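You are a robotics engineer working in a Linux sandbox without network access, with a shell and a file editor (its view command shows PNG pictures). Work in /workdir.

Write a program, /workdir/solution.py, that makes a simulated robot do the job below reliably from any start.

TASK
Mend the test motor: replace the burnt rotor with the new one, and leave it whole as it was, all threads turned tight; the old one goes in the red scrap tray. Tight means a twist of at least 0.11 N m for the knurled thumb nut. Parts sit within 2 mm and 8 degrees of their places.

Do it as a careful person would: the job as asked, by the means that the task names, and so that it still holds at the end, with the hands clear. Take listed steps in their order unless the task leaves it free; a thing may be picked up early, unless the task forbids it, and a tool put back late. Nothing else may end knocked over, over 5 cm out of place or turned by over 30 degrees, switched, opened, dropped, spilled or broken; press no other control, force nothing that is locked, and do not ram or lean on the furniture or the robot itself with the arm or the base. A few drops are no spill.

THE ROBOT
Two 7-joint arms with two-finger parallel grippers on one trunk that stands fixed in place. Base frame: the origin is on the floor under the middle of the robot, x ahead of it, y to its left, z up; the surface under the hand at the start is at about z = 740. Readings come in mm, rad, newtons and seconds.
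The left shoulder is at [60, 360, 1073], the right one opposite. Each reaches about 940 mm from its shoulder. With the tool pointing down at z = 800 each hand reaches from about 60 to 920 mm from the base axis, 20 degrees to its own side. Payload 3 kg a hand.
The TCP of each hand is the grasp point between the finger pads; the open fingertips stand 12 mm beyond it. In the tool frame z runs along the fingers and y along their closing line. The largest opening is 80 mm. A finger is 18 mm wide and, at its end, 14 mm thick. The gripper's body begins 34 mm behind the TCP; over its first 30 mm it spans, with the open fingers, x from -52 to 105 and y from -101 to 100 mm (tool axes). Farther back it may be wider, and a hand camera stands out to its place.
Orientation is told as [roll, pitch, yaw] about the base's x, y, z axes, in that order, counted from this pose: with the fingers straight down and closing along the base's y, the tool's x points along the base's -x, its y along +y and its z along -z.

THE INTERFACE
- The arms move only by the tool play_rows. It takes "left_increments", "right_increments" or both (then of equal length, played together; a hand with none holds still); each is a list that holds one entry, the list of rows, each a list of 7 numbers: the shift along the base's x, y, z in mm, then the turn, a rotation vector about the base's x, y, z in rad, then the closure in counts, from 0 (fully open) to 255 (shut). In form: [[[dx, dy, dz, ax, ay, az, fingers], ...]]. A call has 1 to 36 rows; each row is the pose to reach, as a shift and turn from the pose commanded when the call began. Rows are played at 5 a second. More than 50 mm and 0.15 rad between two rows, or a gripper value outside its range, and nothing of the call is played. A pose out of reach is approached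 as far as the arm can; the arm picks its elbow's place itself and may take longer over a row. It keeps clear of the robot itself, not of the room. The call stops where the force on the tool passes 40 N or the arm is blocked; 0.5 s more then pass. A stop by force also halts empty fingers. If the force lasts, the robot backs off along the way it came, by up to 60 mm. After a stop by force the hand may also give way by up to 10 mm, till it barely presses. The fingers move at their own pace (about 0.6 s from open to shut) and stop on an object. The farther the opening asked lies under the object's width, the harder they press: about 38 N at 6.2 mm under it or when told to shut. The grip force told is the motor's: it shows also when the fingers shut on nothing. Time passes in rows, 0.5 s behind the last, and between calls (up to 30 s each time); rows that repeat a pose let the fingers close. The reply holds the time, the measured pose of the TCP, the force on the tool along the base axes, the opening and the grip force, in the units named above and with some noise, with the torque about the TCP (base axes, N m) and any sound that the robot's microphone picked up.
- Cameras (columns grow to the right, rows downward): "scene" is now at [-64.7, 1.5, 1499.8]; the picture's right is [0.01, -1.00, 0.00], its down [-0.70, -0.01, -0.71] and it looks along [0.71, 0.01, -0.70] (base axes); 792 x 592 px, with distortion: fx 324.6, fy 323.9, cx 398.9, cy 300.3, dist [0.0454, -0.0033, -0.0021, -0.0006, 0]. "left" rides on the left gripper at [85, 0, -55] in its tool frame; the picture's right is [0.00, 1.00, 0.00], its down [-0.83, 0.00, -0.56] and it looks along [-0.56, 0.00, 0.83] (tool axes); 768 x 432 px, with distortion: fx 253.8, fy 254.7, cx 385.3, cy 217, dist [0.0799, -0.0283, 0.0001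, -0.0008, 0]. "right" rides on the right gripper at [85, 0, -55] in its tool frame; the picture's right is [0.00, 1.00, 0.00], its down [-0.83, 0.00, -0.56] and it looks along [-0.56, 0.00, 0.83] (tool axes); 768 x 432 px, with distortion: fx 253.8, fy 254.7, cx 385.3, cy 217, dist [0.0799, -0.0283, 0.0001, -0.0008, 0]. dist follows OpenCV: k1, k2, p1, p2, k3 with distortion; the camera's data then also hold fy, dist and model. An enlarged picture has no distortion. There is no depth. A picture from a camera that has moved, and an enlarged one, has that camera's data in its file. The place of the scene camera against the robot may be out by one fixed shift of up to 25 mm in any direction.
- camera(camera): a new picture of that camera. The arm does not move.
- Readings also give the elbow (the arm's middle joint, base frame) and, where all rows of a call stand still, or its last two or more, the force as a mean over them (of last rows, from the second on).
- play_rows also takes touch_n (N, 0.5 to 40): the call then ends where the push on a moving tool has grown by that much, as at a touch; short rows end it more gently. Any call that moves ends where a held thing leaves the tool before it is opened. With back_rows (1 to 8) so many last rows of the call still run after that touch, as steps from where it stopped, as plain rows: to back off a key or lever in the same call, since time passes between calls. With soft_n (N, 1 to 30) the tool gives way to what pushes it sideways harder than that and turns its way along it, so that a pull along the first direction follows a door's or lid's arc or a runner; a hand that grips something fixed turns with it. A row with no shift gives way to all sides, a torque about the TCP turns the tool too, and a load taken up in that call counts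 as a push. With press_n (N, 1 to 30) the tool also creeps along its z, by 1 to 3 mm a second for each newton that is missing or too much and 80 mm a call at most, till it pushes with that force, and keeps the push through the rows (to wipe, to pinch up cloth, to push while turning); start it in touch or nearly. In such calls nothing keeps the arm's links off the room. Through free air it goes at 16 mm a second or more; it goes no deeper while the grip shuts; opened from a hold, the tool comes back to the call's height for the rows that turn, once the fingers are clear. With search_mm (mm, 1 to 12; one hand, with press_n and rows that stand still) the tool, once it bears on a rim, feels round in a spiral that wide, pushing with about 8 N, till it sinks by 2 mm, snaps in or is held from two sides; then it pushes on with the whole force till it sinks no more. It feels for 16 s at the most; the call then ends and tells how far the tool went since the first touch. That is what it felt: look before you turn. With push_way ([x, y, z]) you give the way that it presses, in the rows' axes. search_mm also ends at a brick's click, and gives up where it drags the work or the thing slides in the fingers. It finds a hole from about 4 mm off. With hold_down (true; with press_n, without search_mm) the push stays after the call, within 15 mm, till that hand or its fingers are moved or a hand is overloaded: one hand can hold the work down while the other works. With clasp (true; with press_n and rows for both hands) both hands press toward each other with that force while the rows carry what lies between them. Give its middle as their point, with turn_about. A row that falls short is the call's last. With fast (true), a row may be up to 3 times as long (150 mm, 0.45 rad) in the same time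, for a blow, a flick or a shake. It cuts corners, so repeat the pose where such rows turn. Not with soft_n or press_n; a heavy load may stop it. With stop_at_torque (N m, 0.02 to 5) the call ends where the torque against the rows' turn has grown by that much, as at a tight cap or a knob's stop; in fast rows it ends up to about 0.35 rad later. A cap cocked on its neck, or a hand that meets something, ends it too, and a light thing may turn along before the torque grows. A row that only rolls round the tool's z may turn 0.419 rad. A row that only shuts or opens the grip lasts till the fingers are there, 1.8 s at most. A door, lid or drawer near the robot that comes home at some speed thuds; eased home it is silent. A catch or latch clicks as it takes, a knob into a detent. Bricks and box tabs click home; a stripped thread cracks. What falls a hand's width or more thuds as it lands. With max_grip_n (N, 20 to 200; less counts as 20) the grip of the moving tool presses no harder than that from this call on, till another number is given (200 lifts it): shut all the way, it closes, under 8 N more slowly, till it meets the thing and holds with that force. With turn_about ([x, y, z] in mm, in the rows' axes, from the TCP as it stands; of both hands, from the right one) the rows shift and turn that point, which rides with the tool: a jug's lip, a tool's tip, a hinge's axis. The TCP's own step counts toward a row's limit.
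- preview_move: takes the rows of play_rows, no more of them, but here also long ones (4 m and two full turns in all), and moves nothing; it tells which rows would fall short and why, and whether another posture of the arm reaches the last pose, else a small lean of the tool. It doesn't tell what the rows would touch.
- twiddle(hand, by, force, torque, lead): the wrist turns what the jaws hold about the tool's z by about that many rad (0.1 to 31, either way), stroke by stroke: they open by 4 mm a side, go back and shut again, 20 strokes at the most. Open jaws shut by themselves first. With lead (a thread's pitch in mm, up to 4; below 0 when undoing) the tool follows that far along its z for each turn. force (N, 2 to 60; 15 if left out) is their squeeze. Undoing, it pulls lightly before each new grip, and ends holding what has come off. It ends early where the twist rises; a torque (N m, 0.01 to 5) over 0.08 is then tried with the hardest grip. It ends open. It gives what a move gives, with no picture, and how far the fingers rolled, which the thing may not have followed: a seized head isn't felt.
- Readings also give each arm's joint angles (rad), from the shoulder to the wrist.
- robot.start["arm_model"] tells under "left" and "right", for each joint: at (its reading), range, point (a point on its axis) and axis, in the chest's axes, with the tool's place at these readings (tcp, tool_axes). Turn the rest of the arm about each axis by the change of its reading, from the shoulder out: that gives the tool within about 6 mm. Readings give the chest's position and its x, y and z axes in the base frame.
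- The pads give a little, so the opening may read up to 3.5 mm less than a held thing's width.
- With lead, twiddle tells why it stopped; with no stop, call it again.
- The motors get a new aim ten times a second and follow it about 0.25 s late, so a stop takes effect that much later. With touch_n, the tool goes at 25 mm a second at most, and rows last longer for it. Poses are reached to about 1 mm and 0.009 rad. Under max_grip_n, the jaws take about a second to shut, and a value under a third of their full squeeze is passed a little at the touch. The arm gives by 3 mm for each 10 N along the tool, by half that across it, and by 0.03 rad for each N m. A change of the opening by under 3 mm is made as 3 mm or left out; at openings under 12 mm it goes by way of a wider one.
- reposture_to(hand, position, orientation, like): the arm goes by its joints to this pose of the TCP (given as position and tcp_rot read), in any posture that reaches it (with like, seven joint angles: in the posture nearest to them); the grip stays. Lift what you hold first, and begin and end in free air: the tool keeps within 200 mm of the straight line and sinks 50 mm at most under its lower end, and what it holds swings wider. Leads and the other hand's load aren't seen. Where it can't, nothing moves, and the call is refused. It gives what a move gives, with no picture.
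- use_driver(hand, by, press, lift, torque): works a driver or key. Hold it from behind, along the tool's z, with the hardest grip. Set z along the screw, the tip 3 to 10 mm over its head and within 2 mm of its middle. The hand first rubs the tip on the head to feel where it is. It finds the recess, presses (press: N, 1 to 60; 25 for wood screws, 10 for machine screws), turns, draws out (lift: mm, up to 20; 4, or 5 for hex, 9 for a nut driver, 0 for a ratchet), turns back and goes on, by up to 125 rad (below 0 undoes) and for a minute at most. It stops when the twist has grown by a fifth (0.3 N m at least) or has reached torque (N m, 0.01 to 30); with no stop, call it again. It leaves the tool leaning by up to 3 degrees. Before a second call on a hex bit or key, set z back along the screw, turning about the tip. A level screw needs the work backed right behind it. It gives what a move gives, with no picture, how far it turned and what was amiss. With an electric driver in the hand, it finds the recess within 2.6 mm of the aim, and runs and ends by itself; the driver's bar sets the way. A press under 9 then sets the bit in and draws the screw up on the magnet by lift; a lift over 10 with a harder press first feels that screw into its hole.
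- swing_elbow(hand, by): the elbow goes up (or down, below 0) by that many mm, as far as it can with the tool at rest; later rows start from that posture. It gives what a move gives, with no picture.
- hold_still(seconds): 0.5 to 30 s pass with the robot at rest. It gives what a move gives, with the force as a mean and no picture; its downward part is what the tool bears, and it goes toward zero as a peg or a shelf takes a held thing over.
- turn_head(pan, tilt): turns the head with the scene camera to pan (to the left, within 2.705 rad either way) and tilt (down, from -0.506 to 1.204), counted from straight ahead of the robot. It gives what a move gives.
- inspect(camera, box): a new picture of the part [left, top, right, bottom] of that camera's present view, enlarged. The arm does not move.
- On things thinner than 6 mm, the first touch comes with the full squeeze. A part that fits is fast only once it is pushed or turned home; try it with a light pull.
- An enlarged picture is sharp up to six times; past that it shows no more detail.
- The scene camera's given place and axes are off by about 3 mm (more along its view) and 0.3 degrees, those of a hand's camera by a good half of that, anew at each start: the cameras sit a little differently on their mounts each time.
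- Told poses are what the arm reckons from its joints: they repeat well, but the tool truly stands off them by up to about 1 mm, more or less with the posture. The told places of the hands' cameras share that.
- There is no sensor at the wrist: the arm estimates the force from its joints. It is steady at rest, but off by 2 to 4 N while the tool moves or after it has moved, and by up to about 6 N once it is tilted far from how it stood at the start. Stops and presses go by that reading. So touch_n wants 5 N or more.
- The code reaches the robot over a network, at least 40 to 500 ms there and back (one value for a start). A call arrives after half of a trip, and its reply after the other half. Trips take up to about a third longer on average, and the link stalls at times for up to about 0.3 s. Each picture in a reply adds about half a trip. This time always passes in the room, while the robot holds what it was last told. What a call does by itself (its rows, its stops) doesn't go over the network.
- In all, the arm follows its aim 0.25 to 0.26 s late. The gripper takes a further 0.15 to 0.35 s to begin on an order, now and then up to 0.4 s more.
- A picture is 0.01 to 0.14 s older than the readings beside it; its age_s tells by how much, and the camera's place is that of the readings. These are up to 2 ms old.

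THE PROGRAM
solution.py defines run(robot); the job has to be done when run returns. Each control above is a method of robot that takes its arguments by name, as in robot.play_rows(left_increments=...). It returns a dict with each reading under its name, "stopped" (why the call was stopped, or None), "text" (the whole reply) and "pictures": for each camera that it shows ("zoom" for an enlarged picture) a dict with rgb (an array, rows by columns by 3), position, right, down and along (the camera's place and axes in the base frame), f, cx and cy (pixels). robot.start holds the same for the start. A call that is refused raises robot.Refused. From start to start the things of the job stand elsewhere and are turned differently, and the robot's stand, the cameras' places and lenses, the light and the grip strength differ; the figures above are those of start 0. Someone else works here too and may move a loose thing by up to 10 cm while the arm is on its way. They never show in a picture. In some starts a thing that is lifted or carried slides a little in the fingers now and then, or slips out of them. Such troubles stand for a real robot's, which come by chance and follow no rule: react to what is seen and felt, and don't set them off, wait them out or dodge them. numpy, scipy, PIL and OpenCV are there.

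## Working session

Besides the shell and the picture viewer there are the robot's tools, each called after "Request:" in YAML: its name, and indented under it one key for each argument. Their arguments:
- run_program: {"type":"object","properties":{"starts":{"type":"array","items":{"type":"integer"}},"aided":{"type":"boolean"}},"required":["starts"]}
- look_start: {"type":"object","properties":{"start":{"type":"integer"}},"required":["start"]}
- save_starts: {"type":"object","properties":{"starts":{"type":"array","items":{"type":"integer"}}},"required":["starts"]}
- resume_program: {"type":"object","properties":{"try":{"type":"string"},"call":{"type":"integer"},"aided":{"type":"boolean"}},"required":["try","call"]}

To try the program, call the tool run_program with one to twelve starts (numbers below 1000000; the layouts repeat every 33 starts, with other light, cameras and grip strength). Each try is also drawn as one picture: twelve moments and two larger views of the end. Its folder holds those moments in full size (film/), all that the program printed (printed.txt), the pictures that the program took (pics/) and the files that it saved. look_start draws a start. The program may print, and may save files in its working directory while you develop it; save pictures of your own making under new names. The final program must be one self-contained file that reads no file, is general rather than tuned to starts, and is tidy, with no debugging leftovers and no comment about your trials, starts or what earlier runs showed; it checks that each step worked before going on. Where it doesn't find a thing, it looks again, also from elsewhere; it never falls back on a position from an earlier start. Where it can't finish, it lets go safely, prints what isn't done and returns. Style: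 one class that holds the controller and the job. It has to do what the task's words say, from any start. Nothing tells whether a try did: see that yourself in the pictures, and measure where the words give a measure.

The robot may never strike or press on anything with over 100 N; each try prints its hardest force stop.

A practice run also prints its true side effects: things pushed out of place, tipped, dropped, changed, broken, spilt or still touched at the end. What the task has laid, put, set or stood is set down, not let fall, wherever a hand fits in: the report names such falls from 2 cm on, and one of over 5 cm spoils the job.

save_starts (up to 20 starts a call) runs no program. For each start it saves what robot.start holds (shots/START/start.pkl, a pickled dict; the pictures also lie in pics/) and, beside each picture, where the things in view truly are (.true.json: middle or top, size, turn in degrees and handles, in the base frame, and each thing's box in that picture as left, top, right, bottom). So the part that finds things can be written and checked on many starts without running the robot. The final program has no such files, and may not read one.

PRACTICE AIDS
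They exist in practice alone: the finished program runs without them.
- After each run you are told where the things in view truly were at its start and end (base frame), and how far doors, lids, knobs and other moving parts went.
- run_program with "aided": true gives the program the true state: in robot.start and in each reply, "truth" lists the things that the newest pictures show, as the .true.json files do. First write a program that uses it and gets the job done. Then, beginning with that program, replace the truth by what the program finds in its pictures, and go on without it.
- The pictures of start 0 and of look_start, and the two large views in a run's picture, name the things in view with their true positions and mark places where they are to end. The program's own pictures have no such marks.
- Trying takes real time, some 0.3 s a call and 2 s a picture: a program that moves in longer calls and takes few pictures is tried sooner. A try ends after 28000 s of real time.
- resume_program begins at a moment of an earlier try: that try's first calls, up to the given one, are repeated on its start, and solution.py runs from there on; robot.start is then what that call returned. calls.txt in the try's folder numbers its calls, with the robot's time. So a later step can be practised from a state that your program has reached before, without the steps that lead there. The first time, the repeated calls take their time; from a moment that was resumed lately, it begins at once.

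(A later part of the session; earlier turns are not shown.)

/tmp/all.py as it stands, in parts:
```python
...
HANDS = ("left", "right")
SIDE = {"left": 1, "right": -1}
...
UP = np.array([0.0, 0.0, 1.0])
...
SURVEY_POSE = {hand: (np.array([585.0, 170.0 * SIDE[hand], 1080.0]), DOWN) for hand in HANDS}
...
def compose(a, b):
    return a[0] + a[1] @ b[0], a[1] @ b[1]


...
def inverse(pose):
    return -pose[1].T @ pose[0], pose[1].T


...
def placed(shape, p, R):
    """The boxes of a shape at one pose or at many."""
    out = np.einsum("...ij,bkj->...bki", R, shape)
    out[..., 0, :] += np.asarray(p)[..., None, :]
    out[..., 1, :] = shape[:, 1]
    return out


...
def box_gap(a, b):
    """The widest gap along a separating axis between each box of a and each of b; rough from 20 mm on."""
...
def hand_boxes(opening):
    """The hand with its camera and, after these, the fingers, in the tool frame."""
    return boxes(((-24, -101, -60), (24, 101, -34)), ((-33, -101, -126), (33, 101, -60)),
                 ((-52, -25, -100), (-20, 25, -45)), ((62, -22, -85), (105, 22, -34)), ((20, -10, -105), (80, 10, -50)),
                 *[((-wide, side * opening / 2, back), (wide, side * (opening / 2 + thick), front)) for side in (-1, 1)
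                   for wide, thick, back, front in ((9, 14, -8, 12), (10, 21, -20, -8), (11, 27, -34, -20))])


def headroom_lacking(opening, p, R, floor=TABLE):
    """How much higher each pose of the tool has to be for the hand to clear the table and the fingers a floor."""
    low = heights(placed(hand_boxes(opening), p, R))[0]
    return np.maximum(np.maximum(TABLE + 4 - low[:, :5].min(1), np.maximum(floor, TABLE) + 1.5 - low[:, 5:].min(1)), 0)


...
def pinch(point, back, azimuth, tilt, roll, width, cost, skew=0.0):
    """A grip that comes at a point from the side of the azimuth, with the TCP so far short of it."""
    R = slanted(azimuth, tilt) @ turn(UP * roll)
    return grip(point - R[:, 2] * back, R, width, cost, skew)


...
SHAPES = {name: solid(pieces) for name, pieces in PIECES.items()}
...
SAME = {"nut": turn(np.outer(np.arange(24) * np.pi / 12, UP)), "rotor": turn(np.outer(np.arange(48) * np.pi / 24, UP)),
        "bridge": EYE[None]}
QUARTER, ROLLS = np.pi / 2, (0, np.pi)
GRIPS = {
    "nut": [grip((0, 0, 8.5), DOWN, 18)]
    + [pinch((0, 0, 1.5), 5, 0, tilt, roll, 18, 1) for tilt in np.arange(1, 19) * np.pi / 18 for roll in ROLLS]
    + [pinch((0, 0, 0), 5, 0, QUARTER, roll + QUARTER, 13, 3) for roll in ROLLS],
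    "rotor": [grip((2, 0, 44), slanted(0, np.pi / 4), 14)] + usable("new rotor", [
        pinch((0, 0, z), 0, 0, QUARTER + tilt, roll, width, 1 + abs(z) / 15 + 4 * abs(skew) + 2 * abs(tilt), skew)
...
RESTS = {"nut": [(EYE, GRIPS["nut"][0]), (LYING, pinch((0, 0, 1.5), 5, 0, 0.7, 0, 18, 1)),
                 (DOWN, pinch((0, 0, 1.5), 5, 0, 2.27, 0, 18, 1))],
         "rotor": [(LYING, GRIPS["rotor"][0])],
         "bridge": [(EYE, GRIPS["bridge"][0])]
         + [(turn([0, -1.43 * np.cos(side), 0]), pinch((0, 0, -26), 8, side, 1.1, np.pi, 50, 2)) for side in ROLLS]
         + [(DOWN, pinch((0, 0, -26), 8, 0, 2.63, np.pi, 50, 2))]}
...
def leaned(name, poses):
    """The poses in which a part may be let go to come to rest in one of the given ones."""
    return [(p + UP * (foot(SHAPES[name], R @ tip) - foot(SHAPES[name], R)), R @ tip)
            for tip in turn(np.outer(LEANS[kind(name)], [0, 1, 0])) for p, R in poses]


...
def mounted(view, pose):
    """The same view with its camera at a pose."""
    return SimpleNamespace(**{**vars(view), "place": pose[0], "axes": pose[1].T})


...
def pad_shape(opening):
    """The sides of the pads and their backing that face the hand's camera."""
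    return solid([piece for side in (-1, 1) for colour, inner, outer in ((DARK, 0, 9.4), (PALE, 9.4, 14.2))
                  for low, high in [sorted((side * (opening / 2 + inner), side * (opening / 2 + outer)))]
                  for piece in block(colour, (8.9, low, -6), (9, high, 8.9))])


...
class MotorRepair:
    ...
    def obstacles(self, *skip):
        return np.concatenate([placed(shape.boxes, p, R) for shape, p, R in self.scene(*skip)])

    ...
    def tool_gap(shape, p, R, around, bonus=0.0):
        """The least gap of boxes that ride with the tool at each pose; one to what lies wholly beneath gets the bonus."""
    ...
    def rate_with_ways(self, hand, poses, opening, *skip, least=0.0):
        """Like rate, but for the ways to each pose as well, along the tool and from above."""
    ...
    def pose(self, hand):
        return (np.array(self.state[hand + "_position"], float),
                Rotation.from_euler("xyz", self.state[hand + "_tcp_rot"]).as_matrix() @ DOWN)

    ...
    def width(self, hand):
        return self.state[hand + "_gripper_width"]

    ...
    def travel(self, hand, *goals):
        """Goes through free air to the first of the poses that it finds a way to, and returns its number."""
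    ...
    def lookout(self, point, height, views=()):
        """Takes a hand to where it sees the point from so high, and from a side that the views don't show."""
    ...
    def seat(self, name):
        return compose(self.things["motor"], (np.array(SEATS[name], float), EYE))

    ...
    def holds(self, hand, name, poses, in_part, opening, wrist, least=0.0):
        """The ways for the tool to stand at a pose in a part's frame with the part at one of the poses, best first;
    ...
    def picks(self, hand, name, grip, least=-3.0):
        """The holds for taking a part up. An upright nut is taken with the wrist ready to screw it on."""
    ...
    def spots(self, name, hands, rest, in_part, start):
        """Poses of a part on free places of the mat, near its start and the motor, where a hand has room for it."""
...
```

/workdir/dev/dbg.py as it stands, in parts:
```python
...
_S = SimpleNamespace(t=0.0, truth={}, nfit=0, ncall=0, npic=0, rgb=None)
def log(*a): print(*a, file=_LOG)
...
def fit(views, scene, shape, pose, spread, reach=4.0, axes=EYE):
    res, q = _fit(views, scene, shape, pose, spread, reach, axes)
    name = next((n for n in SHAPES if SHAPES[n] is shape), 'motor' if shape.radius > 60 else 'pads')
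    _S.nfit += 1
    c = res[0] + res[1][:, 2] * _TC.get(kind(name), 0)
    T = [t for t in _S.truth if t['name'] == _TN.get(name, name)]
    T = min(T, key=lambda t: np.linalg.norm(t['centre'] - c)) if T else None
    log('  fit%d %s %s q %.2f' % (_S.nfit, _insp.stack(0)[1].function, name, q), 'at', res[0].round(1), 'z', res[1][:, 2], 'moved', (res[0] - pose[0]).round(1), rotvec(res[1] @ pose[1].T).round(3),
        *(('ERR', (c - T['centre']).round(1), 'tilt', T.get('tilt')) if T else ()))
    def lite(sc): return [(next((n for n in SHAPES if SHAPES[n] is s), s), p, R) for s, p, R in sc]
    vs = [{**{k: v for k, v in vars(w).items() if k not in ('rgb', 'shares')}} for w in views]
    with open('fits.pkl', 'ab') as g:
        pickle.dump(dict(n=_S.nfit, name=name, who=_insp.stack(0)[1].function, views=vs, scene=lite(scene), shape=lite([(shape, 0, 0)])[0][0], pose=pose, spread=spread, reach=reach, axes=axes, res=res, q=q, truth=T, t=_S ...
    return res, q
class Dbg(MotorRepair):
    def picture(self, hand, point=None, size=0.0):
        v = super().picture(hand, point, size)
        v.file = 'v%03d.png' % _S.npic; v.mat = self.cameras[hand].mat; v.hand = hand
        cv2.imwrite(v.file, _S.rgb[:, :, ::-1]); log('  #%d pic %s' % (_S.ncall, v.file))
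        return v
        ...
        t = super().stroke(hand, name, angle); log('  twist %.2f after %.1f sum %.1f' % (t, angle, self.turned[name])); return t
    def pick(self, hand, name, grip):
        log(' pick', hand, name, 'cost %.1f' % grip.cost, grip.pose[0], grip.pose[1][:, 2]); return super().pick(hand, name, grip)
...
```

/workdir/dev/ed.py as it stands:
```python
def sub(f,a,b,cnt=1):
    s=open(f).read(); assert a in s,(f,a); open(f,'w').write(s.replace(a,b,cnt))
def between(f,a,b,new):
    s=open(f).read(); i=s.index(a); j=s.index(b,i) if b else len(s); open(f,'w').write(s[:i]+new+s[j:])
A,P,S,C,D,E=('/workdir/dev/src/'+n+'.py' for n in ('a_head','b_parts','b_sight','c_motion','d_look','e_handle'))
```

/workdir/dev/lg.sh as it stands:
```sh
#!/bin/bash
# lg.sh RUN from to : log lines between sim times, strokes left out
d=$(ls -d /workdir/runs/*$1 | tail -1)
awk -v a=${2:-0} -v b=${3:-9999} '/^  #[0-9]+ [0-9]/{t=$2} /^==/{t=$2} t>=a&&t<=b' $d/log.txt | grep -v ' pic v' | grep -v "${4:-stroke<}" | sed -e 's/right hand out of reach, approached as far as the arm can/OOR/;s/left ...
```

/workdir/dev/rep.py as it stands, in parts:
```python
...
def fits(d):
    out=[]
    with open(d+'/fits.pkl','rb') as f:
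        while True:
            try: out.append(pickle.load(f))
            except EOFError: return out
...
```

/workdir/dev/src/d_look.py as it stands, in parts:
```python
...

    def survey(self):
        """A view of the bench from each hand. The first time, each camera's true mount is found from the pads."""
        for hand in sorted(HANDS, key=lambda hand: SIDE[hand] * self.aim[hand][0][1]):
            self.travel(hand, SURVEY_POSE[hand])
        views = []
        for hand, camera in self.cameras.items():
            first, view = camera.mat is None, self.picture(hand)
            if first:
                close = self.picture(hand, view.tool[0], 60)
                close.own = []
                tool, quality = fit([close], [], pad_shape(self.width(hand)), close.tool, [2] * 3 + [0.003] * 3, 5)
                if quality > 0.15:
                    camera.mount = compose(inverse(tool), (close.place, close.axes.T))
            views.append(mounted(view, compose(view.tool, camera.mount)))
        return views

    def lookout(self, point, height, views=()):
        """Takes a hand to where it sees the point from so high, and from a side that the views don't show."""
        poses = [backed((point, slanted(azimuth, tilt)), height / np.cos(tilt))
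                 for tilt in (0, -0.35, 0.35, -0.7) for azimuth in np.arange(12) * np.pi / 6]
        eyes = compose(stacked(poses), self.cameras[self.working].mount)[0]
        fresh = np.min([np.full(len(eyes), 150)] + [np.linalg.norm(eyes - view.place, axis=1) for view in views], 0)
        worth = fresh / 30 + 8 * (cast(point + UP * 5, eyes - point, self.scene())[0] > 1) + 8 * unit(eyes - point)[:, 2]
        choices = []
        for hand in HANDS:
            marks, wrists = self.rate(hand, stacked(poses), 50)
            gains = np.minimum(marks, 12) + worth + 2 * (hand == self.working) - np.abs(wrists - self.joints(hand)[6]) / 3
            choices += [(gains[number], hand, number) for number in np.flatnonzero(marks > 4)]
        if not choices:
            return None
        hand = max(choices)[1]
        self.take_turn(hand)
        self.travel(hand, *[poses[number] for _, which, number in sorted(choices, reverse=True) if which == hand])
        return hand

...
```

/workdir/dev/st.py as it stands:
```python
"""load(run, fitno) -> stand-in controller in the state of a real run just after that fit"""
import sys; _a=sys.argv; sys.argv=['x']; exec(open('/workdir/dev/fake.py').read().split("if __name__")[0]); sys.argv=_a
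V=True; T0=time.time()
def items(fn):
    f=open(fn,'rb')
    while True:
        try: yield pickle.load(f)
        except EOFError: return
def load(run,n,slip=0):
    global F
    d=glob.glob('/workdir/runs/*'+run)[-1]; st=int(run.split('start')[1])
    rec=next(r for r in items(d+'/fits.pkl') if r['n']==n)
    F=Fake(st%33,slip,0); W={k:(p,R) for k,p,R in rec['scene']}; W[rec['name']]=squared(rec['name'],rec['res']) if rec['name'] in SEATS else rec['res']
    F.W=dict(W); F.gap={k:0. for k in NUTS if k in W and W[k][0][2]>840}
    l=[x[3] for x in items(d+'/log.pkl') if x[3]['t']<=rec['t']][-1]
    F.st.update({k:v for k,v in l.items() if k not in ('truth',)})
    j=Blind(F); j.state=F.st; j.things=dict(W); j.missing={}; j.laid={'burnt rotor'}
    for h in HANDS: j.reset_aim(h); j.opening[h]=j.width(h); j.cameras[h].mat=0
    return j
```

```bash
cd /workdir/dev; cat > /tmp/p3.py <<'EOF'
exec(open('ed.py').read())
between(D,'    def survey(self):','    def lookout(','''    def calibrate(self, hand):
        """Finds the true mount of a hand's camera from where it sees the pads."""
        view, shape = self.picture(hand, self.aim[hand][0], 60), pad_shape(self.width(hand))
        view.own, (p, R) = [], view.tool
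        shifts = np.mgrid[-4:5:2, -4:5:2, -3:4:3].reshape(3, -1).T @ view.axes
        tool, quality = max((fit([view], [], shape, (p + shift, R), [3] * 3 + [0.003] * 3, 2.5) for shift in shifts),
                            key=lambda result: result[1])
        if quality > 0.25:
            self.cameras[hand].mount = compose(inverse(tool), (view.place, view.axes.T))

    def survey(self):
        """A view of the bench from each hand."""
        for hand in sorted(HANDS, key=lambda hand: SIDE[hand] * self.aim[hand][0][1]):
            self.travel(hand, SURVEY_POSE[hand])
        views = []
        for hand, camera in self.cameras.items():
            view = self.picture(hand)
            if camera.mount is camera.told:
                self.calibrate(hand)
            views.append(mounted(view, compose(view.tool, camera.mount)))
        return views

''')
sub('dbg.py',"    _S.nfit += 1\n","    if name == 'pads': return res, q\n    _S.nfit += 1\n")
sub('dbg.py',"    def pick(self","    def calibrate(self, hand):\n        super().calibrate(hand); c = self.cameras[hand]; log('  mount', hand, c.mount[0] - c.told[0])\n    def pick(self")
EOF
python /tmp/p3.py; W=150 ./lg.sh 027_start24 100 740 | grep -v 'spot \|#' | cut -c1-170 | head -70
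```

```text
 twist -0.03 after -5.2 sum 2.1
!! TROUBLE the left nut has slipped from the fingers
== 130.0 unscrew left nut cpu 20
== 130.0 unscrew right nut cpu 20
 fit95 see_motor motor q 0.67 at [721.1 81.4 740.3] z [-0. 0. 1.] moved [0. 0.8 0.3] [-0. -0. 0.] ERR [1.1 1.4 0.3] tilt 0
 fit96 look right nut q 0.85 at [721.5 48.1 848.9] z [ 0. -0. 1.] moved [ 0.1 -0.3 0.1] [ 0. 0. -0.] ERR [1.5 1.1 0.9] tilt 0
 twist 0.00 after -5.2 sum 33.3
 twist 0.01 after -5.2 sum 28.1
 twist 0.12 after -5.2 sum 22.9
 twist 0.02 after -5.2 sum 17.7
 twist -0.03 after -5.2 sum 12.5
 twist 0.07 after -5.2 sum 7.3
 twist 0.06 after -5.2 sum 2.1
 fit97 see_load right nut q 0.76 at [839.7 269.2 776.6] z [-0.01 -0.01 1. ] moved [-0.5 -0.5 0.9] [ 0.01 -0.01 -0. ] ERR [0.7 0.2 0.6] tilt 0
 fit98 look right nut q 0.77 at [839.9 268.6 748.2] z [0. 0. 1.] moved [-0.1 -1.4 1.7] [-0. 0. -0.01] ERR [-0.1 -1.4 2.2] tilt 0
== 237.2 clear_away bridge cpu 22
 pick right bridge cost 0.0 [0. 0. 0.] [ 0. 0. -1.]
 fit99 see_motor motor q 0.65 at [721.4 82. 739.9] z [0. 0. 1.] moved [ 0.3 0.6 -0.1] [-0. 0. -0.03] ERR [ 1.4 2. -0.1] tilt 0
 fit100 look bridge q 0.93 at [720.6 82. 841.9] z [ 0. -0.01 1. ] moved [-0.8 -0. -0. ] [0.01 0. 0.02] ERR [-0.4 1.1 0.4] tilt 0
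 fit101 see_load bridge q 0.67 at [ 809.7 -178.9 801.9] z [-0. -0. 1.] moved [-0.1 -0.1 0. ] [ 0. -0. 0.01] ERR [-0.3 2.1 0.4] tilt 0
 fit102 look bridge q 0.76 at [ 810. -179.6 771.5] z [ 0. -0.01 1. ] moved [-0. 0.4 -0.5] [0.01 0. 0. ] ERR [-0.1 1.6 -0. ] tilt 0
== 262.2 scrap burnt rotor cpu 24
 pick left burnt rotor cost 0.0 [ 2. 0. 44.] [-0.71 0. -0.71]
 fit103 see_motor motor q 0.51 at [721.5 80.8 740.2] z [-0. -0. 1.] moved [ 0.1 -1.2 0.2] [ 0. -0. 0.05] ERR [1.5 0.8 0.2] tilt 0
 fit104 look burnt rotor q 0.84 at [721.3 80.7 792.8] z [-0.01 -0. 1. ] moved [-0.2 -0. 0.2] [ 0. -0.01 0. ] ERR [0.3 0.7 0.9] tilt 0
 fit105 scrap tray q 0.55 at [721.4 304.6 739.9] z [0. 0. 1.] moved [ 1.5 -0.1 -0.1] [-0. -0. -0.] ERR [ 1.4 -0.4 -0.1] tilt 0
 fit106 see_load burnt rotor q 0.70 at [722.3 299.2 791. ] z [-0.01 0.96 0.3 ] moved [0.2 0.3 0.3] [-0. -0. 0.] ERR [1.2 0.1 0.8] tilt 72
 fit107 look burnt rotor q 0.55 at [727. 297.6 757.6] z [-0. 1. -0.01] moved [ 5.6 -1.1 0.6] [-0.01 -0. 0. ] ERR [ 1. -0.3 -0.4] tilt 90
== 293.2 install new rotor cpu 26
 pick right new rotor cost 1.5 [0. 0. 0.] [-0.97 0. 0.25]
 fit108 look new rotor q 0.52 at [ 623. -129. 754.9] z [-0.97 0.23 -0. ] moved [-1.8 1.3 0.9] [ 0. -0. -0.] ERR [-1. 0.4 0.9] tilt 90
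!! TROUBLE the new rotor has slipped from the fingers
== 329.8 install new rotor cpu 32
 pick right new rotor cost 1.5 [0. 0. 0.] [-0.97 0. 0.25]
 fit146 look new rotor q 0.51 at [ 619.9 -130.5 755.1] z [-0.98 0.22 -0. ] moved [-0.5 0.2 0.9] [ 0. -0. -0.] ERR [-1.1 0.8 1.1] tilt 90
 fit147 see_load new rotor q 0.58 at [ 600. -179.5 785.6] z [-1. -0. 0.02] moved [0.6 0.1 0.4] [-0. 0.01 0. ] ERR [-1.1 0.5 1.7] tilt 90
 fit148 look new rotor q 0.50 at [ 600.1 -179.5 754.9] z [-1. -0.01 -0. ] moved [0.1 0.5 0.8] [-0.01 -0. 0.01] ERR [-1. 0.4 0.9] tilt 90
 pick right new rotor cost 0.0 [ 2. 0. 44.] [-0.71 0. -0.71]
 fit149 look new rotor q 0.57 at [ 600.1 -179.4 754.5] z [-1. -0.01 -0.01] moved [ 0. 0.2 -0.4] [-0. -0.01 -0. ] ERR [-1. 0.6 0.5] tilt 90
 fit150 see_load new rotor q 0.78 at [721.8 81.8 906.6] z [0.01 0.02 1. ] moved [-0.3 -0.1 -0.9] [-0.02 0.01 0. ] ERR [-0.1 0.9 0.7] tilt 1
 fit151 see_motor motor q 0.71 at [721. 81.6 740. ] z [-0. 0. 1.] moved [-0.6 0.8 0. ] [-0. -0. 0.] ERR [1. 1.6 0. ] tilt 0
 fit152 see_load new rotor q 0.80 at [720.9 81.7 854.7] z [0.01 0. 1. ] moved [-0.3 -0.3 -0.1] [-0. 0. 0.] ERR [-0.1 0.7 0.8] tilt 1
 fit153 see_motor motor q 0.53 at [721. 82. 740.1] z [-0. 0. 1.] moved [0. 0.4 0.1] [-0. -0. -0.03] ERR [1. 2. 0.1] tilt 0
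 fit154 see_motor motor q 0.50 at [721.3 82.2 740.5] z [-0. 0. 1.] moved [0.3 0.2 0.5] [-0. -0. -0.01] ERR [1.3 2.2 0.5] tilt 0
 fit155 look new rotor q 0.59 at [721. 82.2 793. ] z [-0.01 -0. 1. ] moved [-0.3 -0. 0.2] [ 0. -0.01 -0. ] ERR [1. 2.2 1.1] tilt 0
== 384.4 install bridge cpu 35
 pick right bridge cost 0.0 [0. 0. 0.] [ 0. 0. -1.]
 fit156 look bridge q 0.02 at [ 809.4 -181.4 771.4] z [ 0. -0. 1.] moved [-0.6 -1.9 -0. ] [0. 0. 0.02] ERR [84.4 19.6 -0.1] tilt 180
!! TROUBLE the bridge is not where it was
== 403.5 install bridge cpu 44
 pick right bridge cost 2.0 [ 2.68 0. -33.54] [-0.33 0. 0.94]
 fit178 look bridge q 0.65 at [ 725.2 -201. 742.7] z [ 0. 0.01 -1. ] moved [ 0. -0.3 -0.3] [ 0.01 -0. -0. ] ERR [ 0.1 -0.1 0.2] tilt 180
 fit179 see_load bridge q 0.47 at [ 692. -238.6 777.1] z [ 0.12 0.07 -0.99] moved [2.3 1.3 3.7] [ 0.07 -0.12 0. ] ERR [0.3 0.3 3.5] tilt 180
 fit180 look bridge q 0.81 at [ 687. -242. 742.5] z [ 0.02 0.02 -1. ] moved [-3. -2. -0.6] [ 0.02 -0.02 0. ] ERR [-0.3 0.8 0. ] tilt 180
 pick right bridge cost 2.0 [ 3.92 0. -32.98] [-0.49 0. 0.87]
 fit181 look bridge q 0.52 at [ 685.4 -242.6 743.4] z [-0. 0.01 -1. ] moved [-1.6 -0.6 0.9] [ 0.01 0.01 -0.01] ERR [-1.6 0.3 0.9] tilt 180
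 fit182 see_load bridge q 0.38 at [ 719.7 -270.1 787.4] z [ 0.5 -0.86 -0.04] moved [ 0. -0.2 0. ] [-0.02 -0.01 -0. ] ERR [-0.5 0.5 -2. ] tilt 93
 fit183 look bridge q 0.46 at [ 717.9 -267.5 752.2] z [ 0.49 -0.86 0.16] moved [-2.1 2.5 -0.8] [-0.01 -0.02 -0. ] ERR [-0.2 -0.1 -1.1] tilt 83
 pick right bridge cost 2.0 [ 7.13 0. -22.37] [-0.89 0. -0.45]
 fit184 look bridge q 0.49 at [ 717.4 -266.2 753.2] z [ 0.5 -0.86 0.12] moved [-0.5 1.3 1. ] [0.03 0.04 0. ] ERR [-0.8 1.2 0.5] tilt 83
 fit185 see_load bridge q 0.88 at [ 690.2 -240.1 808. ] z [ 0.08 -0.14 0.99] moved [ 0. -0. 0.6] [-0.04 -0.02 -0. ] ERR [ 0.1 0.9 -1.3] tilt 11
 fit186 look bridge q 0.11 at [ 684.7 -236.4 771.8] z [ 0.01 -0.01 1. ] moved [-5.3 3.6 -0.2] [0.01 0.01 0.06] ERR [ 3.5 -9.4 0.3] tilt 0
!! TROUBLE the bridge is not where it was
== 494.3 install bridge cpu 60
 pick right bridge cost 0.0 [0. 0. 0.] [ 0. 0. -1.]
 fit208 look bridge q 0.72 at [ 679.3 -226.8 771.3] z [0.01 0. 1. ] moved [-1.4 0.3 -0.7] [-0. 0.01 0. ] ERR [-1.9 0.2 -0.2] tilt 0
 fit209 see_load bridge q 0.82 at [721.1 82.4 888.6] z [ 0. -0.01 1. ] moved [-0.1 -0.7 1.2] [0.01 0. 0. ] ERR [0. 1.6 0.1] tilt 1
 fit210 see_motor motor q 0.75 at [721. 82.1 739.8] z [-0. -0. 1.] moved [-0.3 -0.1 -0.2] [ 0. -0. -0.] ERR [ 1. 2.1 -0.2] tilt 0
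 fit211 see_load bridge q 0.77 at [721. 82.5 861.7] z [ 0. -0. 1.] moved [ 0. -0.2 0.1] [-0. 0. 0.] ERR [-0. 1.5 0.2] tilt 1
 fit212 see_motor motor q 0.69 at [721.3 82.4 739.8] z [ 0. -0. 1.] moved [ 0.3 0.2 -0.2] [ 0. 0. -0.] ERR [ 1.3 2.4 -0.2] tilt 0
```

```bash
cd /workdir/dev; W=150 ./lg.sh 027_start24 510 740 | grep -v 'spot \|#' | cut -c1-170 | head -24; grep -n 'spot left nut' ../runs/027_start24/log.txt | sort -k7 -r | head -3 | cut -c1-200; python - <<'EOF'
import pickle,numpy as np
f=open('/workdir/runs/027_start24/log.pkl','rb'); last=None
while True:
    try: n,c,k,l=pickle.load(f)
    except EOFError: break
    b=[t for t in l.get('truth',[]) if t['name']=='bearing bridge' and 'centre' in t]
    if b and 255<l['t']<390:
        s=(b[0]['centre'],b[0].get('tilt'))
        if s!=last: print(n,l['t'],s,l['right_position'],l['left_position']); last=s
EOF
```

```text
 fit209 see_load bridge q 0.82 at [721.1 82.4 888.6] z [ 0. -0.01 1. ] moved [-0.1 -0.7 1.2] [0.01 0. 0. ] ERR [0. 1.6 0.1] tilt 1
 fit210 see_motor motor q 0.75 at [721. 82.1 739.8] z [-0. -0. 1.] moved [-0.3 -0.1 -0.2] [ 0. -0. -0.] ERR [ 1. 2.1 -0.2] tilt 0
 fit211 see_load bridge q 0.77 at [721. 82.5 861.7] z [ 0. -0. 1.] moved [ 0. -0.2 0.1] [-0. 0. 0.] ERR [-0. 1.5 0.2] tilt 1
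 fit212 see_motor motor q 0.69 at [721.3 82.4 739.8] z [ 0. -0. 1.] moved [ 0.3 0.2 -0.2] [ 0. 0. -0.] ERR [ 1.3 2.4 -0.2] tilt 0
 fit213 see_motor motor q 0.62 at [720.6 81.9 739.8] z [-0. -0. 1.] moved [-0.7 -0.5 -0.2] [ 0. -0. -0.] ERR [ 0.6 1.9 -0.2] tilt 0
 fit214 look bridge q 0.85 at [719.1 81.8 842. ] z [ 0. -0.01 1. ] moved [-1.5 -0.1 0.2] [0.01 0. 0.02] ERR [0.1 0.9 0.5] tilt 0
== 533.4 screw_on left nut cpu 61
 pick left left nut cost 1.0 [ 0.87 0. -3.42] [-0.17 0. 0.98]
 fit215 look left nut q 0.71 at [779.6 181.7 747.6] z [-0.01 -0.01 -1. ] moved [ 0.2 -0.2 1. ] [-0.01 0.01 0. ] ERR [ 1.6 -0.3 1.6] tilt 180
 fit216 see_load left nut q 0.83 at [629.7 -60.1 776.1] z [-0.01 -0. -1. ] moved [-0.1 -0. -0.2] [-0. 0.01 -0. ] ERR [ 0.7 -1.1 1.1] tilt 180
 fit217 look left nut q 0.79 at [630.4 -60.6 747.7] z [-0.01 -0. -1. ] moved [ 0.4 -0.6 1.2] [-0. 0.01 0.06] ERR [ 0.4 -0.6 1.7] tilt 180
 pick right left nut cost 1.0 [ 1.71 0. -3.2 ] [-0.34 0. 0.94]
 fit218 look left nut q 0.90 at [630.5 -60.7 748.4] z [ 0. -0.01 -1. ] moved [ 0. -0.1 0.7] [-0.01 -0. -0.02] ERR [ 0.5 -0.7 2.4] tilt 180
 fit219 see_load left nut q 0.56 at [ 660. -178.1 787.2] z [-0.04 0.98 -0.2 ] moved [ 0.4 1.5 -2.4] [0.15 0.01 0.04] ERR [ 0. 0.9 -0.8] tilt 110
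 fit220 look left nut q 0.51 at [ 657.1 -185.4 749.1] z [0.09 1. 0.01] moved [-2.9 -5.4 0.3] [ 0.01 0. -0.09] ERR [-0.9 0.6 0.1] tilt 90
 pick right left nut cost 1.0 [4.33 0. 4. ] [-0.87 0. -0.5 ]
 fit221 look left nut q 0.54 at [ 657.6 -184.8 749.5] z [0.1 1. 0.01] moved [0.5 0.5 0.4] [ 0. -0. -0.01] ERR [-0.4 1.2 0.5] tilt 90
 fit222 see_load left nut q 0.80 at [ 629.2 -149.5 778.5] z [ 0.87 -0.49 -0.01] moved [-0.3 0. -0.2] [0. 0.01 0. ] ERR [0.2 0.5 0.5] tilt 90
 fit223 look left nut q 0.56 at [ 629.6 -149.7 749.2] z [ 0.87 -0.49 0. ] moved [-0.4 0.3 0.5] [-0. -0.01 0.01] ERR [-0.4 0.3 0.2] tilt 90
 pick right left nut cost 1.0 [3.83 0. 4.71] [-0.77 0. -0.64]
 fit224 look left nut q 0.74 at [ 629.5 -149.5 750. ] z [ 0.87 -0.5 -0.01] moved [-0. 0.2 0.8] [ 0.01 0.01 -0.01] ERR [-0.5 0.5 1. ] tilt 90
 fit225 see_load left nut q 0.58 at [ 599.8 -120.2 778.4] z [ 0.87 -0.5 0.04] moved [ 0.6 -0.3 -0.1] [-0.02 -0.03 0. ] ERR [-0.2 -0.2 0.4] tilt 89
 fit226 look left nut q 0.68 at [ 598.7 -118.9 749.1] z [ 0.86 -0.5 -0.02] moved [-1.3 1.1 0.3] [ 0.01 0.02 -0.01] ERR [-0.3 0.1 0.1] tilt 90
 pick right left nut cost 1.0 [3.83 0. 4.71] [-0.77 0. -0.64]
126:  fit71 spot left nut q 0.65 at [780.3 182.4 746.5] z [0. 0. 1.] moved [ 1.1  0.6 -0. ] [-0.    0.   -0.01] ERR [2.3 0.4 0.5] tilt 180
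127:  fit72 spot left nut q 0.65 at [780.3 182.1 746.1] z [-0.07  0.08  0.99] moved [ 0.1 -0.1 -1.1] [-0.    0.02 -0.  ] ERR [2.3 0.1 0.1] tilt 180
125:  fit70 spot left nut q 0.62 at [779.2 181.8 746.3] z [0.18 0.11 0.98] moved [-0.6 -0.4 -1.3] [ 0.   -0.01 -0.  ] ERR [ 1.2 -0.2  0.3] tilt 180
92 256.8 ([810.0, -181.0, 787.0], 0) [810.1, -180.0, 801.7] [600.0, 439.8, 1078.7]
94 258.1 ([810.0, -181.0, 769.0], 1) [810.1, -179.9, 783.5] [599.8, 439.8, 1078.8]
95 259.8 ([810.0, -181.0, 758.0], 0) [810.1, -180.2, 772.0] [599.8, 439.8, 1078.8]
96 260.8 ([810.0, -181.0, 757.0], 0) [810.0, -180.3, 770.6] [599.9, 439.8, 1078.8]
165 387.0 ([725.0, -201.0, 757.0], 180) [810.0, -179.7, 821.3] [600.0, 440.2, 1080.0]
```

```bash
cd /workdir/dev; W=150 ./lg.sh 027_start24 260 388 | grep '#' | awk '{print $1,$2,$3,$4,$5,$6,$7,$9}' | cut -c1-120 | tail -42 | grep -v ' l [0-9]'; grep -n 'pic v' ../runs/027_start24/log.txt | sed -n '15,26p' | tr '\n' ' '
```

```text
#117 303.8 travel<pick r 21 [633.4,-159.3,827.1] [0.063,-0.224,2.653] [-1.2,-0.8,0.9]
#118 304.8 travel<pick r 2 [636.9,-132.7,803.7] [-0.003,-0.253,2.91] [-1.2,-3.2,0.8]
#120 305.9 pick<pick r 1 [630.2,-130.8,786.2] [-0.003,-0.252,2.906] [-1.0,-0.5,0.6]
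#121 308.0 feel<pick r 7 [622.7,-129.3,755.3] [-0.003,-0.254,2.906] [0.7,0.4,1.2]
#122 309.2 jaws<shut r 1 [622.7,-129.4,755.2] [0.005,-0.25,2.904] [0.1,-0.4,0.5]
#123 310.6 pick<pick r 4 [623.0,-129.2,785.9] [0.005,-0.25,2.904] [-1.2,0.3,-1.2]
#124 311.8 jaws<tidy_up r 1 [623.1,-129.2,786.1] [0.005,-0.25,2.904] [-1.6,0.3,-1.3]
#125 313.0 travel<lookout r swing_elbow [623.1,-129.4,786.1] [0.005,-0.25,2.904] [-1.4,1.6,-1.4]
#126 316.6 travel<lookout r 15 [586.6,-65.8,939.6] [0.0,0.352,2.091] [-2.0,-2.7,-1.8]
#128 321.7 travel<lookout r 21 [670.9,-212.4,940.1] [0.318,0.223,-0.067] [-2.2,1.3,0.7]
#129 324.2 travel<lookout r 9 [707.3,-274.5,940.4] [-0.005,0.696,-1.055] [-1.5,0.0,-0.4]
#131 329.8 travel<lookout r 13 [619.5,-130.5,853.9] [0.003,-0.002,0.002] [-0.4,0.8,0.2]
#133 338.0 travel<pick r 21 [630.9,-133.2,808.4] [0.061,-0.22,2.667] [-0.2,-1.1,-0.3]
#134 339.0 travel<pick r 2 [632.5,-133.1,803.5] [-0.002,-0.251,2.932] [-0.8,0.6,0.0]
#136 340.2 pick<pick r 1 [627.0,-131.9,785.9] [-0.002,-0.251,2.929] [-1.1,1.0,-0.2]
#137 342.4 feel<pick r 7 [620.1,-130.7,755.9] [-0.002,-0.251,2.929] [0.6,-1.1,1.3]
#138 343.6 jaws<shut r 1 [620.1,-130.8,755.9] [-0.002,-0.251,2.918] [-0.1,-1.0,0.2]
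#139 345.0 pick<pick r 4 [619.7,-130.6,786.0] [-0.002,-0.251,2.918] [0.8,-0.6,-2.1]
#140 346.2 travel<bring r swing_elbow [619.6,-130.6,786.0] [-0.002,-0.251,2.918] [0.4,-1.2,-1.7]
#141 347.5 travel<bring r 3 [600.4,-179.7,786.0] [0.0,-0.248,-3.138] [0.7,1.8,-2.3]
#143 348.8 set_down<take r 2 [599.3,-180.0,766.9] [-0.002,-0.234,-3.14] [-0.2,-1.0,0.1]
#144 350.4 feel<set_down r 5 [600.2,-180.4,756.4] [-0.002,-0.234,-3.14] [0.5,-2.5,3.7]
#145 352.0 jaws<release r 1 [600.2,-180.3,756.4] [-0.002,-0.236,-3.14] [0.5,-2.0,0.6]
#146 353.5 release<set_down r 4 [611.0,-180.0,802.4] [-0.002,-0.236,-3.14] [0.3,0.9,-1.3]
#148 358.2 travel<pick r 15 [520.5,-169.3,797.9] [0.356,0.759,-2.888] [-0.7,2.5,0.6]
#150 359.5 pick<pick r 2 [534.9,-175.9,781.5] [0.193,0.782,-2.996] [0.9,3.4,0.3]
#151 361.5 feel<pick r 7 [556.3,-178.6,759.9] [0.195,0.782,-2.995] [0.2,1.1,-0.1]
#152 362.8 jaws<shut r 1 [556.0,-178.5,759.8] [0.187,0.782,-3.001] [0.8,1.4,-0.1]
#153 364.2 pick<pick r 4 [556.3,-179.0,789.4] [0.188,0.782,-3.0] [0.1,2.4,-0.6]
#154 369.1 travel<bring r 21 [626.8,-69.8,1069.9] [-0.534,0.199,2.407] [-0.7,1.3,-0.6]
#155 373.1 travel<bring r 17 [721.5,75.5,951.0] [0.003,-0.789,1.459] [0.0,1.2,0.5]
#156 374.0 line_up<install r 1 [721.5,75.4,950.9] [0.003,-0.787,1.459] [0.0,1.4,0.3]
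#158 375.9 line_up<install r 5 [720.6,74.5,899.0] [-0.006,-0.805,1.466] [-0.1,1.5,1.1]
#160 377.1 line_up<install r 1 [720.7,75.5,899.2] [-0.017,-0.805,1.484] [0.1,0.8,0.4]
#161 381.7 feel<install r 20 [720.3,75.3,840.5] [-0.014,-0.808,1.475] [-0.5,2.7,1.7]
#162 383.0 jaws<release r 1 [720.2,75.3,840.7] [-0.014,-0.808,1.475] [-0.5,2.9,2.6]
#163 384.4 release<install r 4 [716.3,39.5,874.7] [-0.014,-0.808,1.475] [1.8,2.0,0.1]
#165 387.0 travel<pick r 7 [810.0,-179.7,821.3] [0.005,-0.002,1.576] [1.3,-0.6,1.1]
219:  #98 pic v015.png 225:  #101 pic v016.png 234:  #108 pic v017.png 237:  #110 pic v018.png 243:  #115 pic v019.png 250:  #119 pic v020.png 260:  #127 pic v021.png 263:  #130 pic v022.png 286:  #132 pic v023.png 307:  #135 pic v024.png 315:  #142 pic v025.png 321:  #147 pic v026.png 
```

```bash
cd /workdir/dev; python - <<'EOF'
import cv2,numpy as np
d='/workdir/runs/027_start24/'
ims=[cv2.resize(cv2.imread(d+'v%03d.png'%n),(576,324)) for n in (21,22,30,31)]
cv2.imwrite('/tmp/a.png',np.vstack([np.hstack(ims[:2]),np.hstack(ims[2:])]))
EOF
grep -n 'pic v03[0-3]' ../runs/027_start24/log.txt | tr '\n' ' '
cat > /tmp/t.py <<'EOF'
exec(open('/workdir/dev/st.py').read())
j=load('027_start24',223); name='left nut'
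goals=[j.seat(name)]; grips=[GRIPS['nut'][0]]
able=[hand for hand in HANDS if any(j.holds(hand,name,goals,g.shut,g.opening,0) for g in grips)]
print(able, j.things[name])
rest,onward=RESTS['nut'][0]
sp=j.spots(name,able,rest,onward.pose,j.things[name][0]); print(len(sp),{tuple(p[0][:2]) for p in sp})
for g in GRIPS['nut']:
    for h in HANDS:
        pk=j.picks(h,name,g)
        if pk: print(h,g.pose[1][:,2],g.pose[1][:,0],round(pk[0].mark,1),[round(x.mark,1) for x in j.holds(h,name,leaned(name,sp),g.shut,30,0)[:1]])
EOF
OMP_NUM_THREADS=1 python /tmp/t.py
```

```text
345:  #164 pic v030.png 351:  #166 pic v031.png 356:  #169 pic v032.png 359:  #172 pic v033.png ['left'] (array([ 629.6, -149.7,  749.2]), array([[-0. , -0.5,  0.9],
       [ 0. , -0.9, -0.5],
       [ 1. ,  0. ,  0. ]]))
36 {(np.float64(810.0), np.float64(180.0)), (np.float64(840.0), np.float64(330.0)), (np.float64(780.0), np.float64(180.0)), (np.float64(840.0), np.float64(420.0)), (np.float64(810.0), np.float64(150.0)), (np.float64(810.0), np.float64(420.0)), (np.float64(840.0), np.float64(390.0)), (np.float64(840.0), np.float64(360.0))}
right [-0.6  0.  -0.8] [ 0.8  0.  -0.6] 6.6 []
right [-0.8  0.  -0.6] [ 0.6  0.  -0.8] 12.0 []
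right [-0.9  0.  -0.5] [ 0.5  0.  -0.9] 12.0 []
right [-0.9  0.  -0.3] [ 0.3  0.  -0.9] 12.0 []
right [-0.9  0.  -0.3] [-0.3 -0.   0.9] 12.0 []
right [-1.   0.  -0.2] [ 0.2  0.  -1. ] 12.0 []
right [-1.   0.  -0.2] [-0.2 -0.   1. ] 12.0 []
left [-1.  0. -0.] [ 0.  0. -1.] 2.1 []
right [-1.  0. -0.] [ 0.  0. -1.] 11.7 []
left [-1.  0. -0.] [-0. -0.  1.] 2.1 []
right [-1.  0. -0.] [-0. -0.  1.] 11.7 []
right [-1.   0.   0.2] [-0.2  0.  -1. ] 4.9 []
right [-1.   0.   0.2] [ 0.2 -0.   1. ] 4.9 []
right [-0.9  0.   0.3] [-0.3  0.  -0.9] 4.0 []
right [-0.9  0.   0.3] [ 0.3 -0.   0.9] 4.0 []
right [-0.9  0.   0.5] [ 0.5 -0.   0.9] 2.6 []
left [-1.  0. -0.] [ 0. -1. -0.] 8.8 []
right [-1.  0. -0.] [ 0. -1. -0.] 10.3 []
left [-1.  0. -0.] [-0.  1.  0.] 11.5 []
right [-1.  0. -0.] [-0.  1.  0.] 11.6 []
```

View /tmp/a.png

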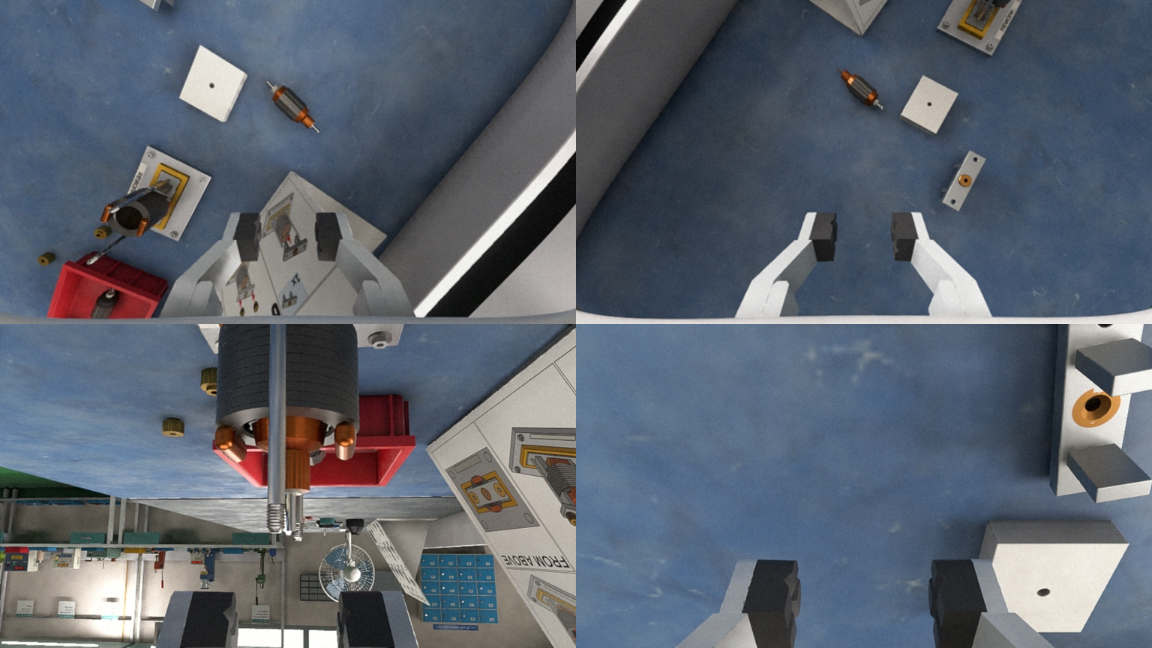

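```bash
cd /workdir/dev; grep -n 'spot new rotor\|spot leaflet' ../runs/027_start22/log.txt | sort -k7 -r | head -3 | cut -c1-150; grep 'fit.*look burnt' ../runs/027_start22/log.txt | tail -1 | cut -c1-30; cat > /tmp/t.py <<'EOF'
exec(open('/workdir/dev/st.py').read())
n=max(r['n'] for r in items('/workdir/runs/027_start22/fits.pkl'))
j=load('027_start22',n); name='new rotor'
print({k:(v[0],np.degrees(np.arctan2(v[1][1,0],v[1][0,0])).round()) for k,v in j.things.items()}, j.things[name][1][:,2])
res=[]
for z,width in ((0,28),(10,28),(-10,28),(20,26),(-20,26),(33,14),(39,14),(44,14),(-30,10),(-36,10),(-42,5),(50,5),(56,5)):
  for roll in ROLLS:
    for skew in (0,.2,-.2,.4,-.4,.6,-.6,.8,-.8):
      for tilt in (0,.25,-.25,.5,-.5):
        g=pinch((0,0,z),0,0,QUARTER+tilt,roll,width,1,skew)
        p,R=j.things[name]; parts=np.tile(p,(48,1)),R@SAME['rotor']; p,R=compose(parts,g.pose)
        rise=headroom_lacking(g.opening,p,R); way=UP-R[:,:,1]*R[:,2:,1]; p=p+way*(rise/np.maximum(way[:,2],.1))[:,None]
        ok=(R[:,2,2]<-.54)&(rise<9)
        if not ok.any(): continue
        p,R=p[ok],R[ok]
        gs={k:j.tool_gap(hand_boxes(g.opening),p,R,placed(SHAPES[k].boxes,*j.things[k])) for k in('leaflet','base','motor','holder')}
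        m=np.min(list(gs.values()),0); i=m.argmax()
        sq=box_gap(placed(SHAPES[name].boxes,*compose((p[i],R[i]),inverse(g.shut))),j.obstacles(name,'table')).min()
        res.append((m[i],z,roll>0,skew,tilt,R[i][:,2],round(rise[ok][i],1),{k:round(v[i],1) for k,v in gs.items()},round(sq,1),[round(j.rate_with_ways(h,(p[i:i+1],R[i:i+1]),g.opening,name,least=-9)[0][0],1) for h in HANDS] if m[i]>-5 else 0))
for r in sorted(res,key=lambda r:-r[0])[:22]: print(*[str(x).replace('np.float64','') for x in r[1:]])
EOF
OMP_NUM_THREADS=1 python /tmp/t.py
```

```text
12:  fit4 spot leaflet q 1.00 at [609.7  36.4 740.1] z [ 0. -0.  1.] moved [19.4  5.6  0.1] [0.   0.   0.08] ERR [  99.7   -1.6 -132.9] tilt 0
11:  fit3 spot leaflet q 0.35 at [589.9  29.7 740. ] z [-0. -0.  1.] moved [11.3  4.2  0. ] [ 0.   -0.    0.04] ERR [  79.9   -8.3 -133. ] tilt 0
24:  fit16 spot new rotor q 0.66 at [650.3  10.  755.3] z [ 0.13  0.99 -0.02] moved [-0.6 -0.6  1.7] [ 0.05 -0.01 -0.01] ERR [0.1 0.  1.2] tilt 90
  fit71 look burnt rotor q 0.6
{'table': (array([  0.,   0., 740.]), np.float64(0.0)), 'leaflet': (array([609.7,  36.4, 740.1]), np.float64(-1.0)), 'tray': (array([720.6, 306.2, 740. ]), np.float64(-0.0)), 'base': (array([721.3,  79.8, 740. ]), np.float64(-1.0)), 'motor': (array([719.1,  79.2, 739.8]), np.float64(0.0)), 'holder': (array([ 721. , -100.8,  740.1]), np.float64(-0.0)), 'left nut': (array([809.7, 180.3, 748.1]), np.float64(0.0)), 'right nut': (array([839.4, 239.7, 747.9]), np.float64(0.0)), 'bridge': (array([ 810.3, -180.2,  771.7]), np.float64(-0.0)), 'burnt rotor': (array([725.5, 300.6, 757.8]), np.float64(88.0)), 'new rotor': (array([649.2,   9.7, 754.6]), np.float64(83.0))} [ 0.1  1.  -0. ]
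-30 False 0.2 0 [-0.4  0.  -0.9] 8.2 {'leaflet': (9.8), 'base': (10.6), 'motor': (15.1), 'holder': (21.8)} 17.3 [(-99.0), (4.3)]
-36 False 0.2 0 [-0.4  0.  -0.9] 8.2 {'leaflet': (9.3), 'base': (12.9), 'motor': (21.1), 'holder': (21.8)} 18.5 [(-99.0), (5.0)]
-36 True 0.2 0 [-0.4  0.  -0.9] 8.2 {'leaflet': (9.3), 'base': (12.9), 'motor': (9.0), 'holder': (21.8)} 18.5 [(4.9), (4.9)]
-42 False 0.6 0 [-0.4  0.  -0.9] 8.7 {'leaflet': (8.6), 'base': (10.4), 'motor': (9.0), 'holder': (9.0)} 8.9 [(-99.0), (8.6)]
-42 True 0.6 0 [-0.4  0.  -0.9] 8.7 {'leaflet': (8.6), 'base': (10.4), 'motor': (9.0), 'holder': (23.5)} 8.9 [(8.6), (8.6)]
-30 False 0 0 [-0.4  0.  -0.9] 7.5 {'leaflet': (8.4), 'base': (20.2), 'motor': (19.7), 'holder': (8.9)} 8.9 [(1.0), (1.0)]
-36 False -0.8 -0.25 [-0.4 -0.1 -0.9] 7.6 {'leaflet': (14.8), 'base': (23.8), 'motor': (9.5), 'holder': (8.2)} -5.6 [(-99.0), (-99.0)]
-42 False 0.2 0 [-0.4  0.  -0.9] 7.2 {'leaflet': (7.9), 'base': (18.9), 'motor': (23.4), 'holder': (16.7)} 19.7 [(-99.0), (5.7)]
-42 True 0.2 0 [-0.4  0.  -0.9] 7.2 {'leaflet': (7.9), 'base': (18.9), 'motor': (10.1), 'holder': (16.7)} 19.7 [(5.7), (5.7)]
-30 True 0.2 0 [-0.4  0.  -0.9] 8.2 {'leaflet': (9.8), 'base': (10.6), 'motor': (7.8), 'holder': (21.8)} 17.3 [(4.3), (4.2)]
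-42 False -0.8 -0.25 [-0.4 -0.1 -0.9] 7.0 {'leaflet': (15.3), 'base': (22.4), 'motor': (13.7), 'holder': (7.5)} -7.0 [(-99.0), (-99.0)]
-42 False 0.4 0 [-0.4  0.  -0.9] 8.1 {'leaflet': (7.2), 'base': (12.4), 'motor': (21.5), 'holder': (14.7)} 16.0 [(-99.0), (7.2)]
-42 True 0.4 0 [-0.4  0.  -0.9] 8.1 {'leaflet': (7.2), 'base': (12.4), 'motor': (21.5), 'holder': (21.5)} 16.0 [(7.2), (7.2)]
-30 False -0.8 -0.25 [-0.3 -0.1 -0.9] 4.3 {'leaflet': (6.4), 'base': (25.3), 'motor': (12.4), 'holder': (17.5)} -3.7 [(-99.0), (-99.0)]
-42 True -0.8 0.25 [-0.2  0.2 -1. ] 7.1 {'leaflet': (11.7), 'base': (25.7), 'motor': (6.3), 'holder': (10.6)} -2.9 [(5.8), (4.1)]
-30 False -0.6 -0.25 [-0.4 -0.2 -0.9] 7.7 {'leaflet': (10.5), 'base': (21.6), 'motor': (8.1), 'holder': (6.1)} -5.4 [(-99.0), (-99.0)]
-36 False -0.6 -0.25 [-0.4 -0.2 -0.9] 7.6 {'leaflet': (10.0), 'base': (21.6), 'motor': (13.0), 'holder': (6.1)} -5.8 [(-99.0), (-99.0)]
-42 False 0 -0.25 [-0.4 -0.2 -0.9] 8.3 {'leaflet': (7.7), 'base': (22.4), 'motor': (8.7), 'holder': (6.1)} 8.9 [(-99.0), (-99.0)]
-42 False -0.6 -0.25 [-0.4 -0.2 -0.9] 7.0 {'leaflet': (9.0), 'base': (20.9), 'motor': (17.9), 'holder': (5.4)} -6.8 [(-99.0), (-99.0)]
-10 False -0.6 0 [-0.3  0.  -1. ] 8.7 {'leaflet': (5.3), 'base': (23.1), 'motor': (11.6), 'holder': (17.6)} -3.0 [(-99.0), (-99.0)]
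-42 False -0.8 0 [-0.4  0.  -0.9] 8.8 {'leaflet': (9.6), 'base': (24.6), 'motor': (27.1), 'holder': (5.3)} -2.9 [(6.8), (6.8)]
-42 True 0.2 0.25 [-0.4  0.3 -0.9] 8.7 {'leaflet': (5.2), 'base': (27.0), 'motor': (10.9), 'holder': (7.6)} 19.7 [(-99.0), (5.2)]
```

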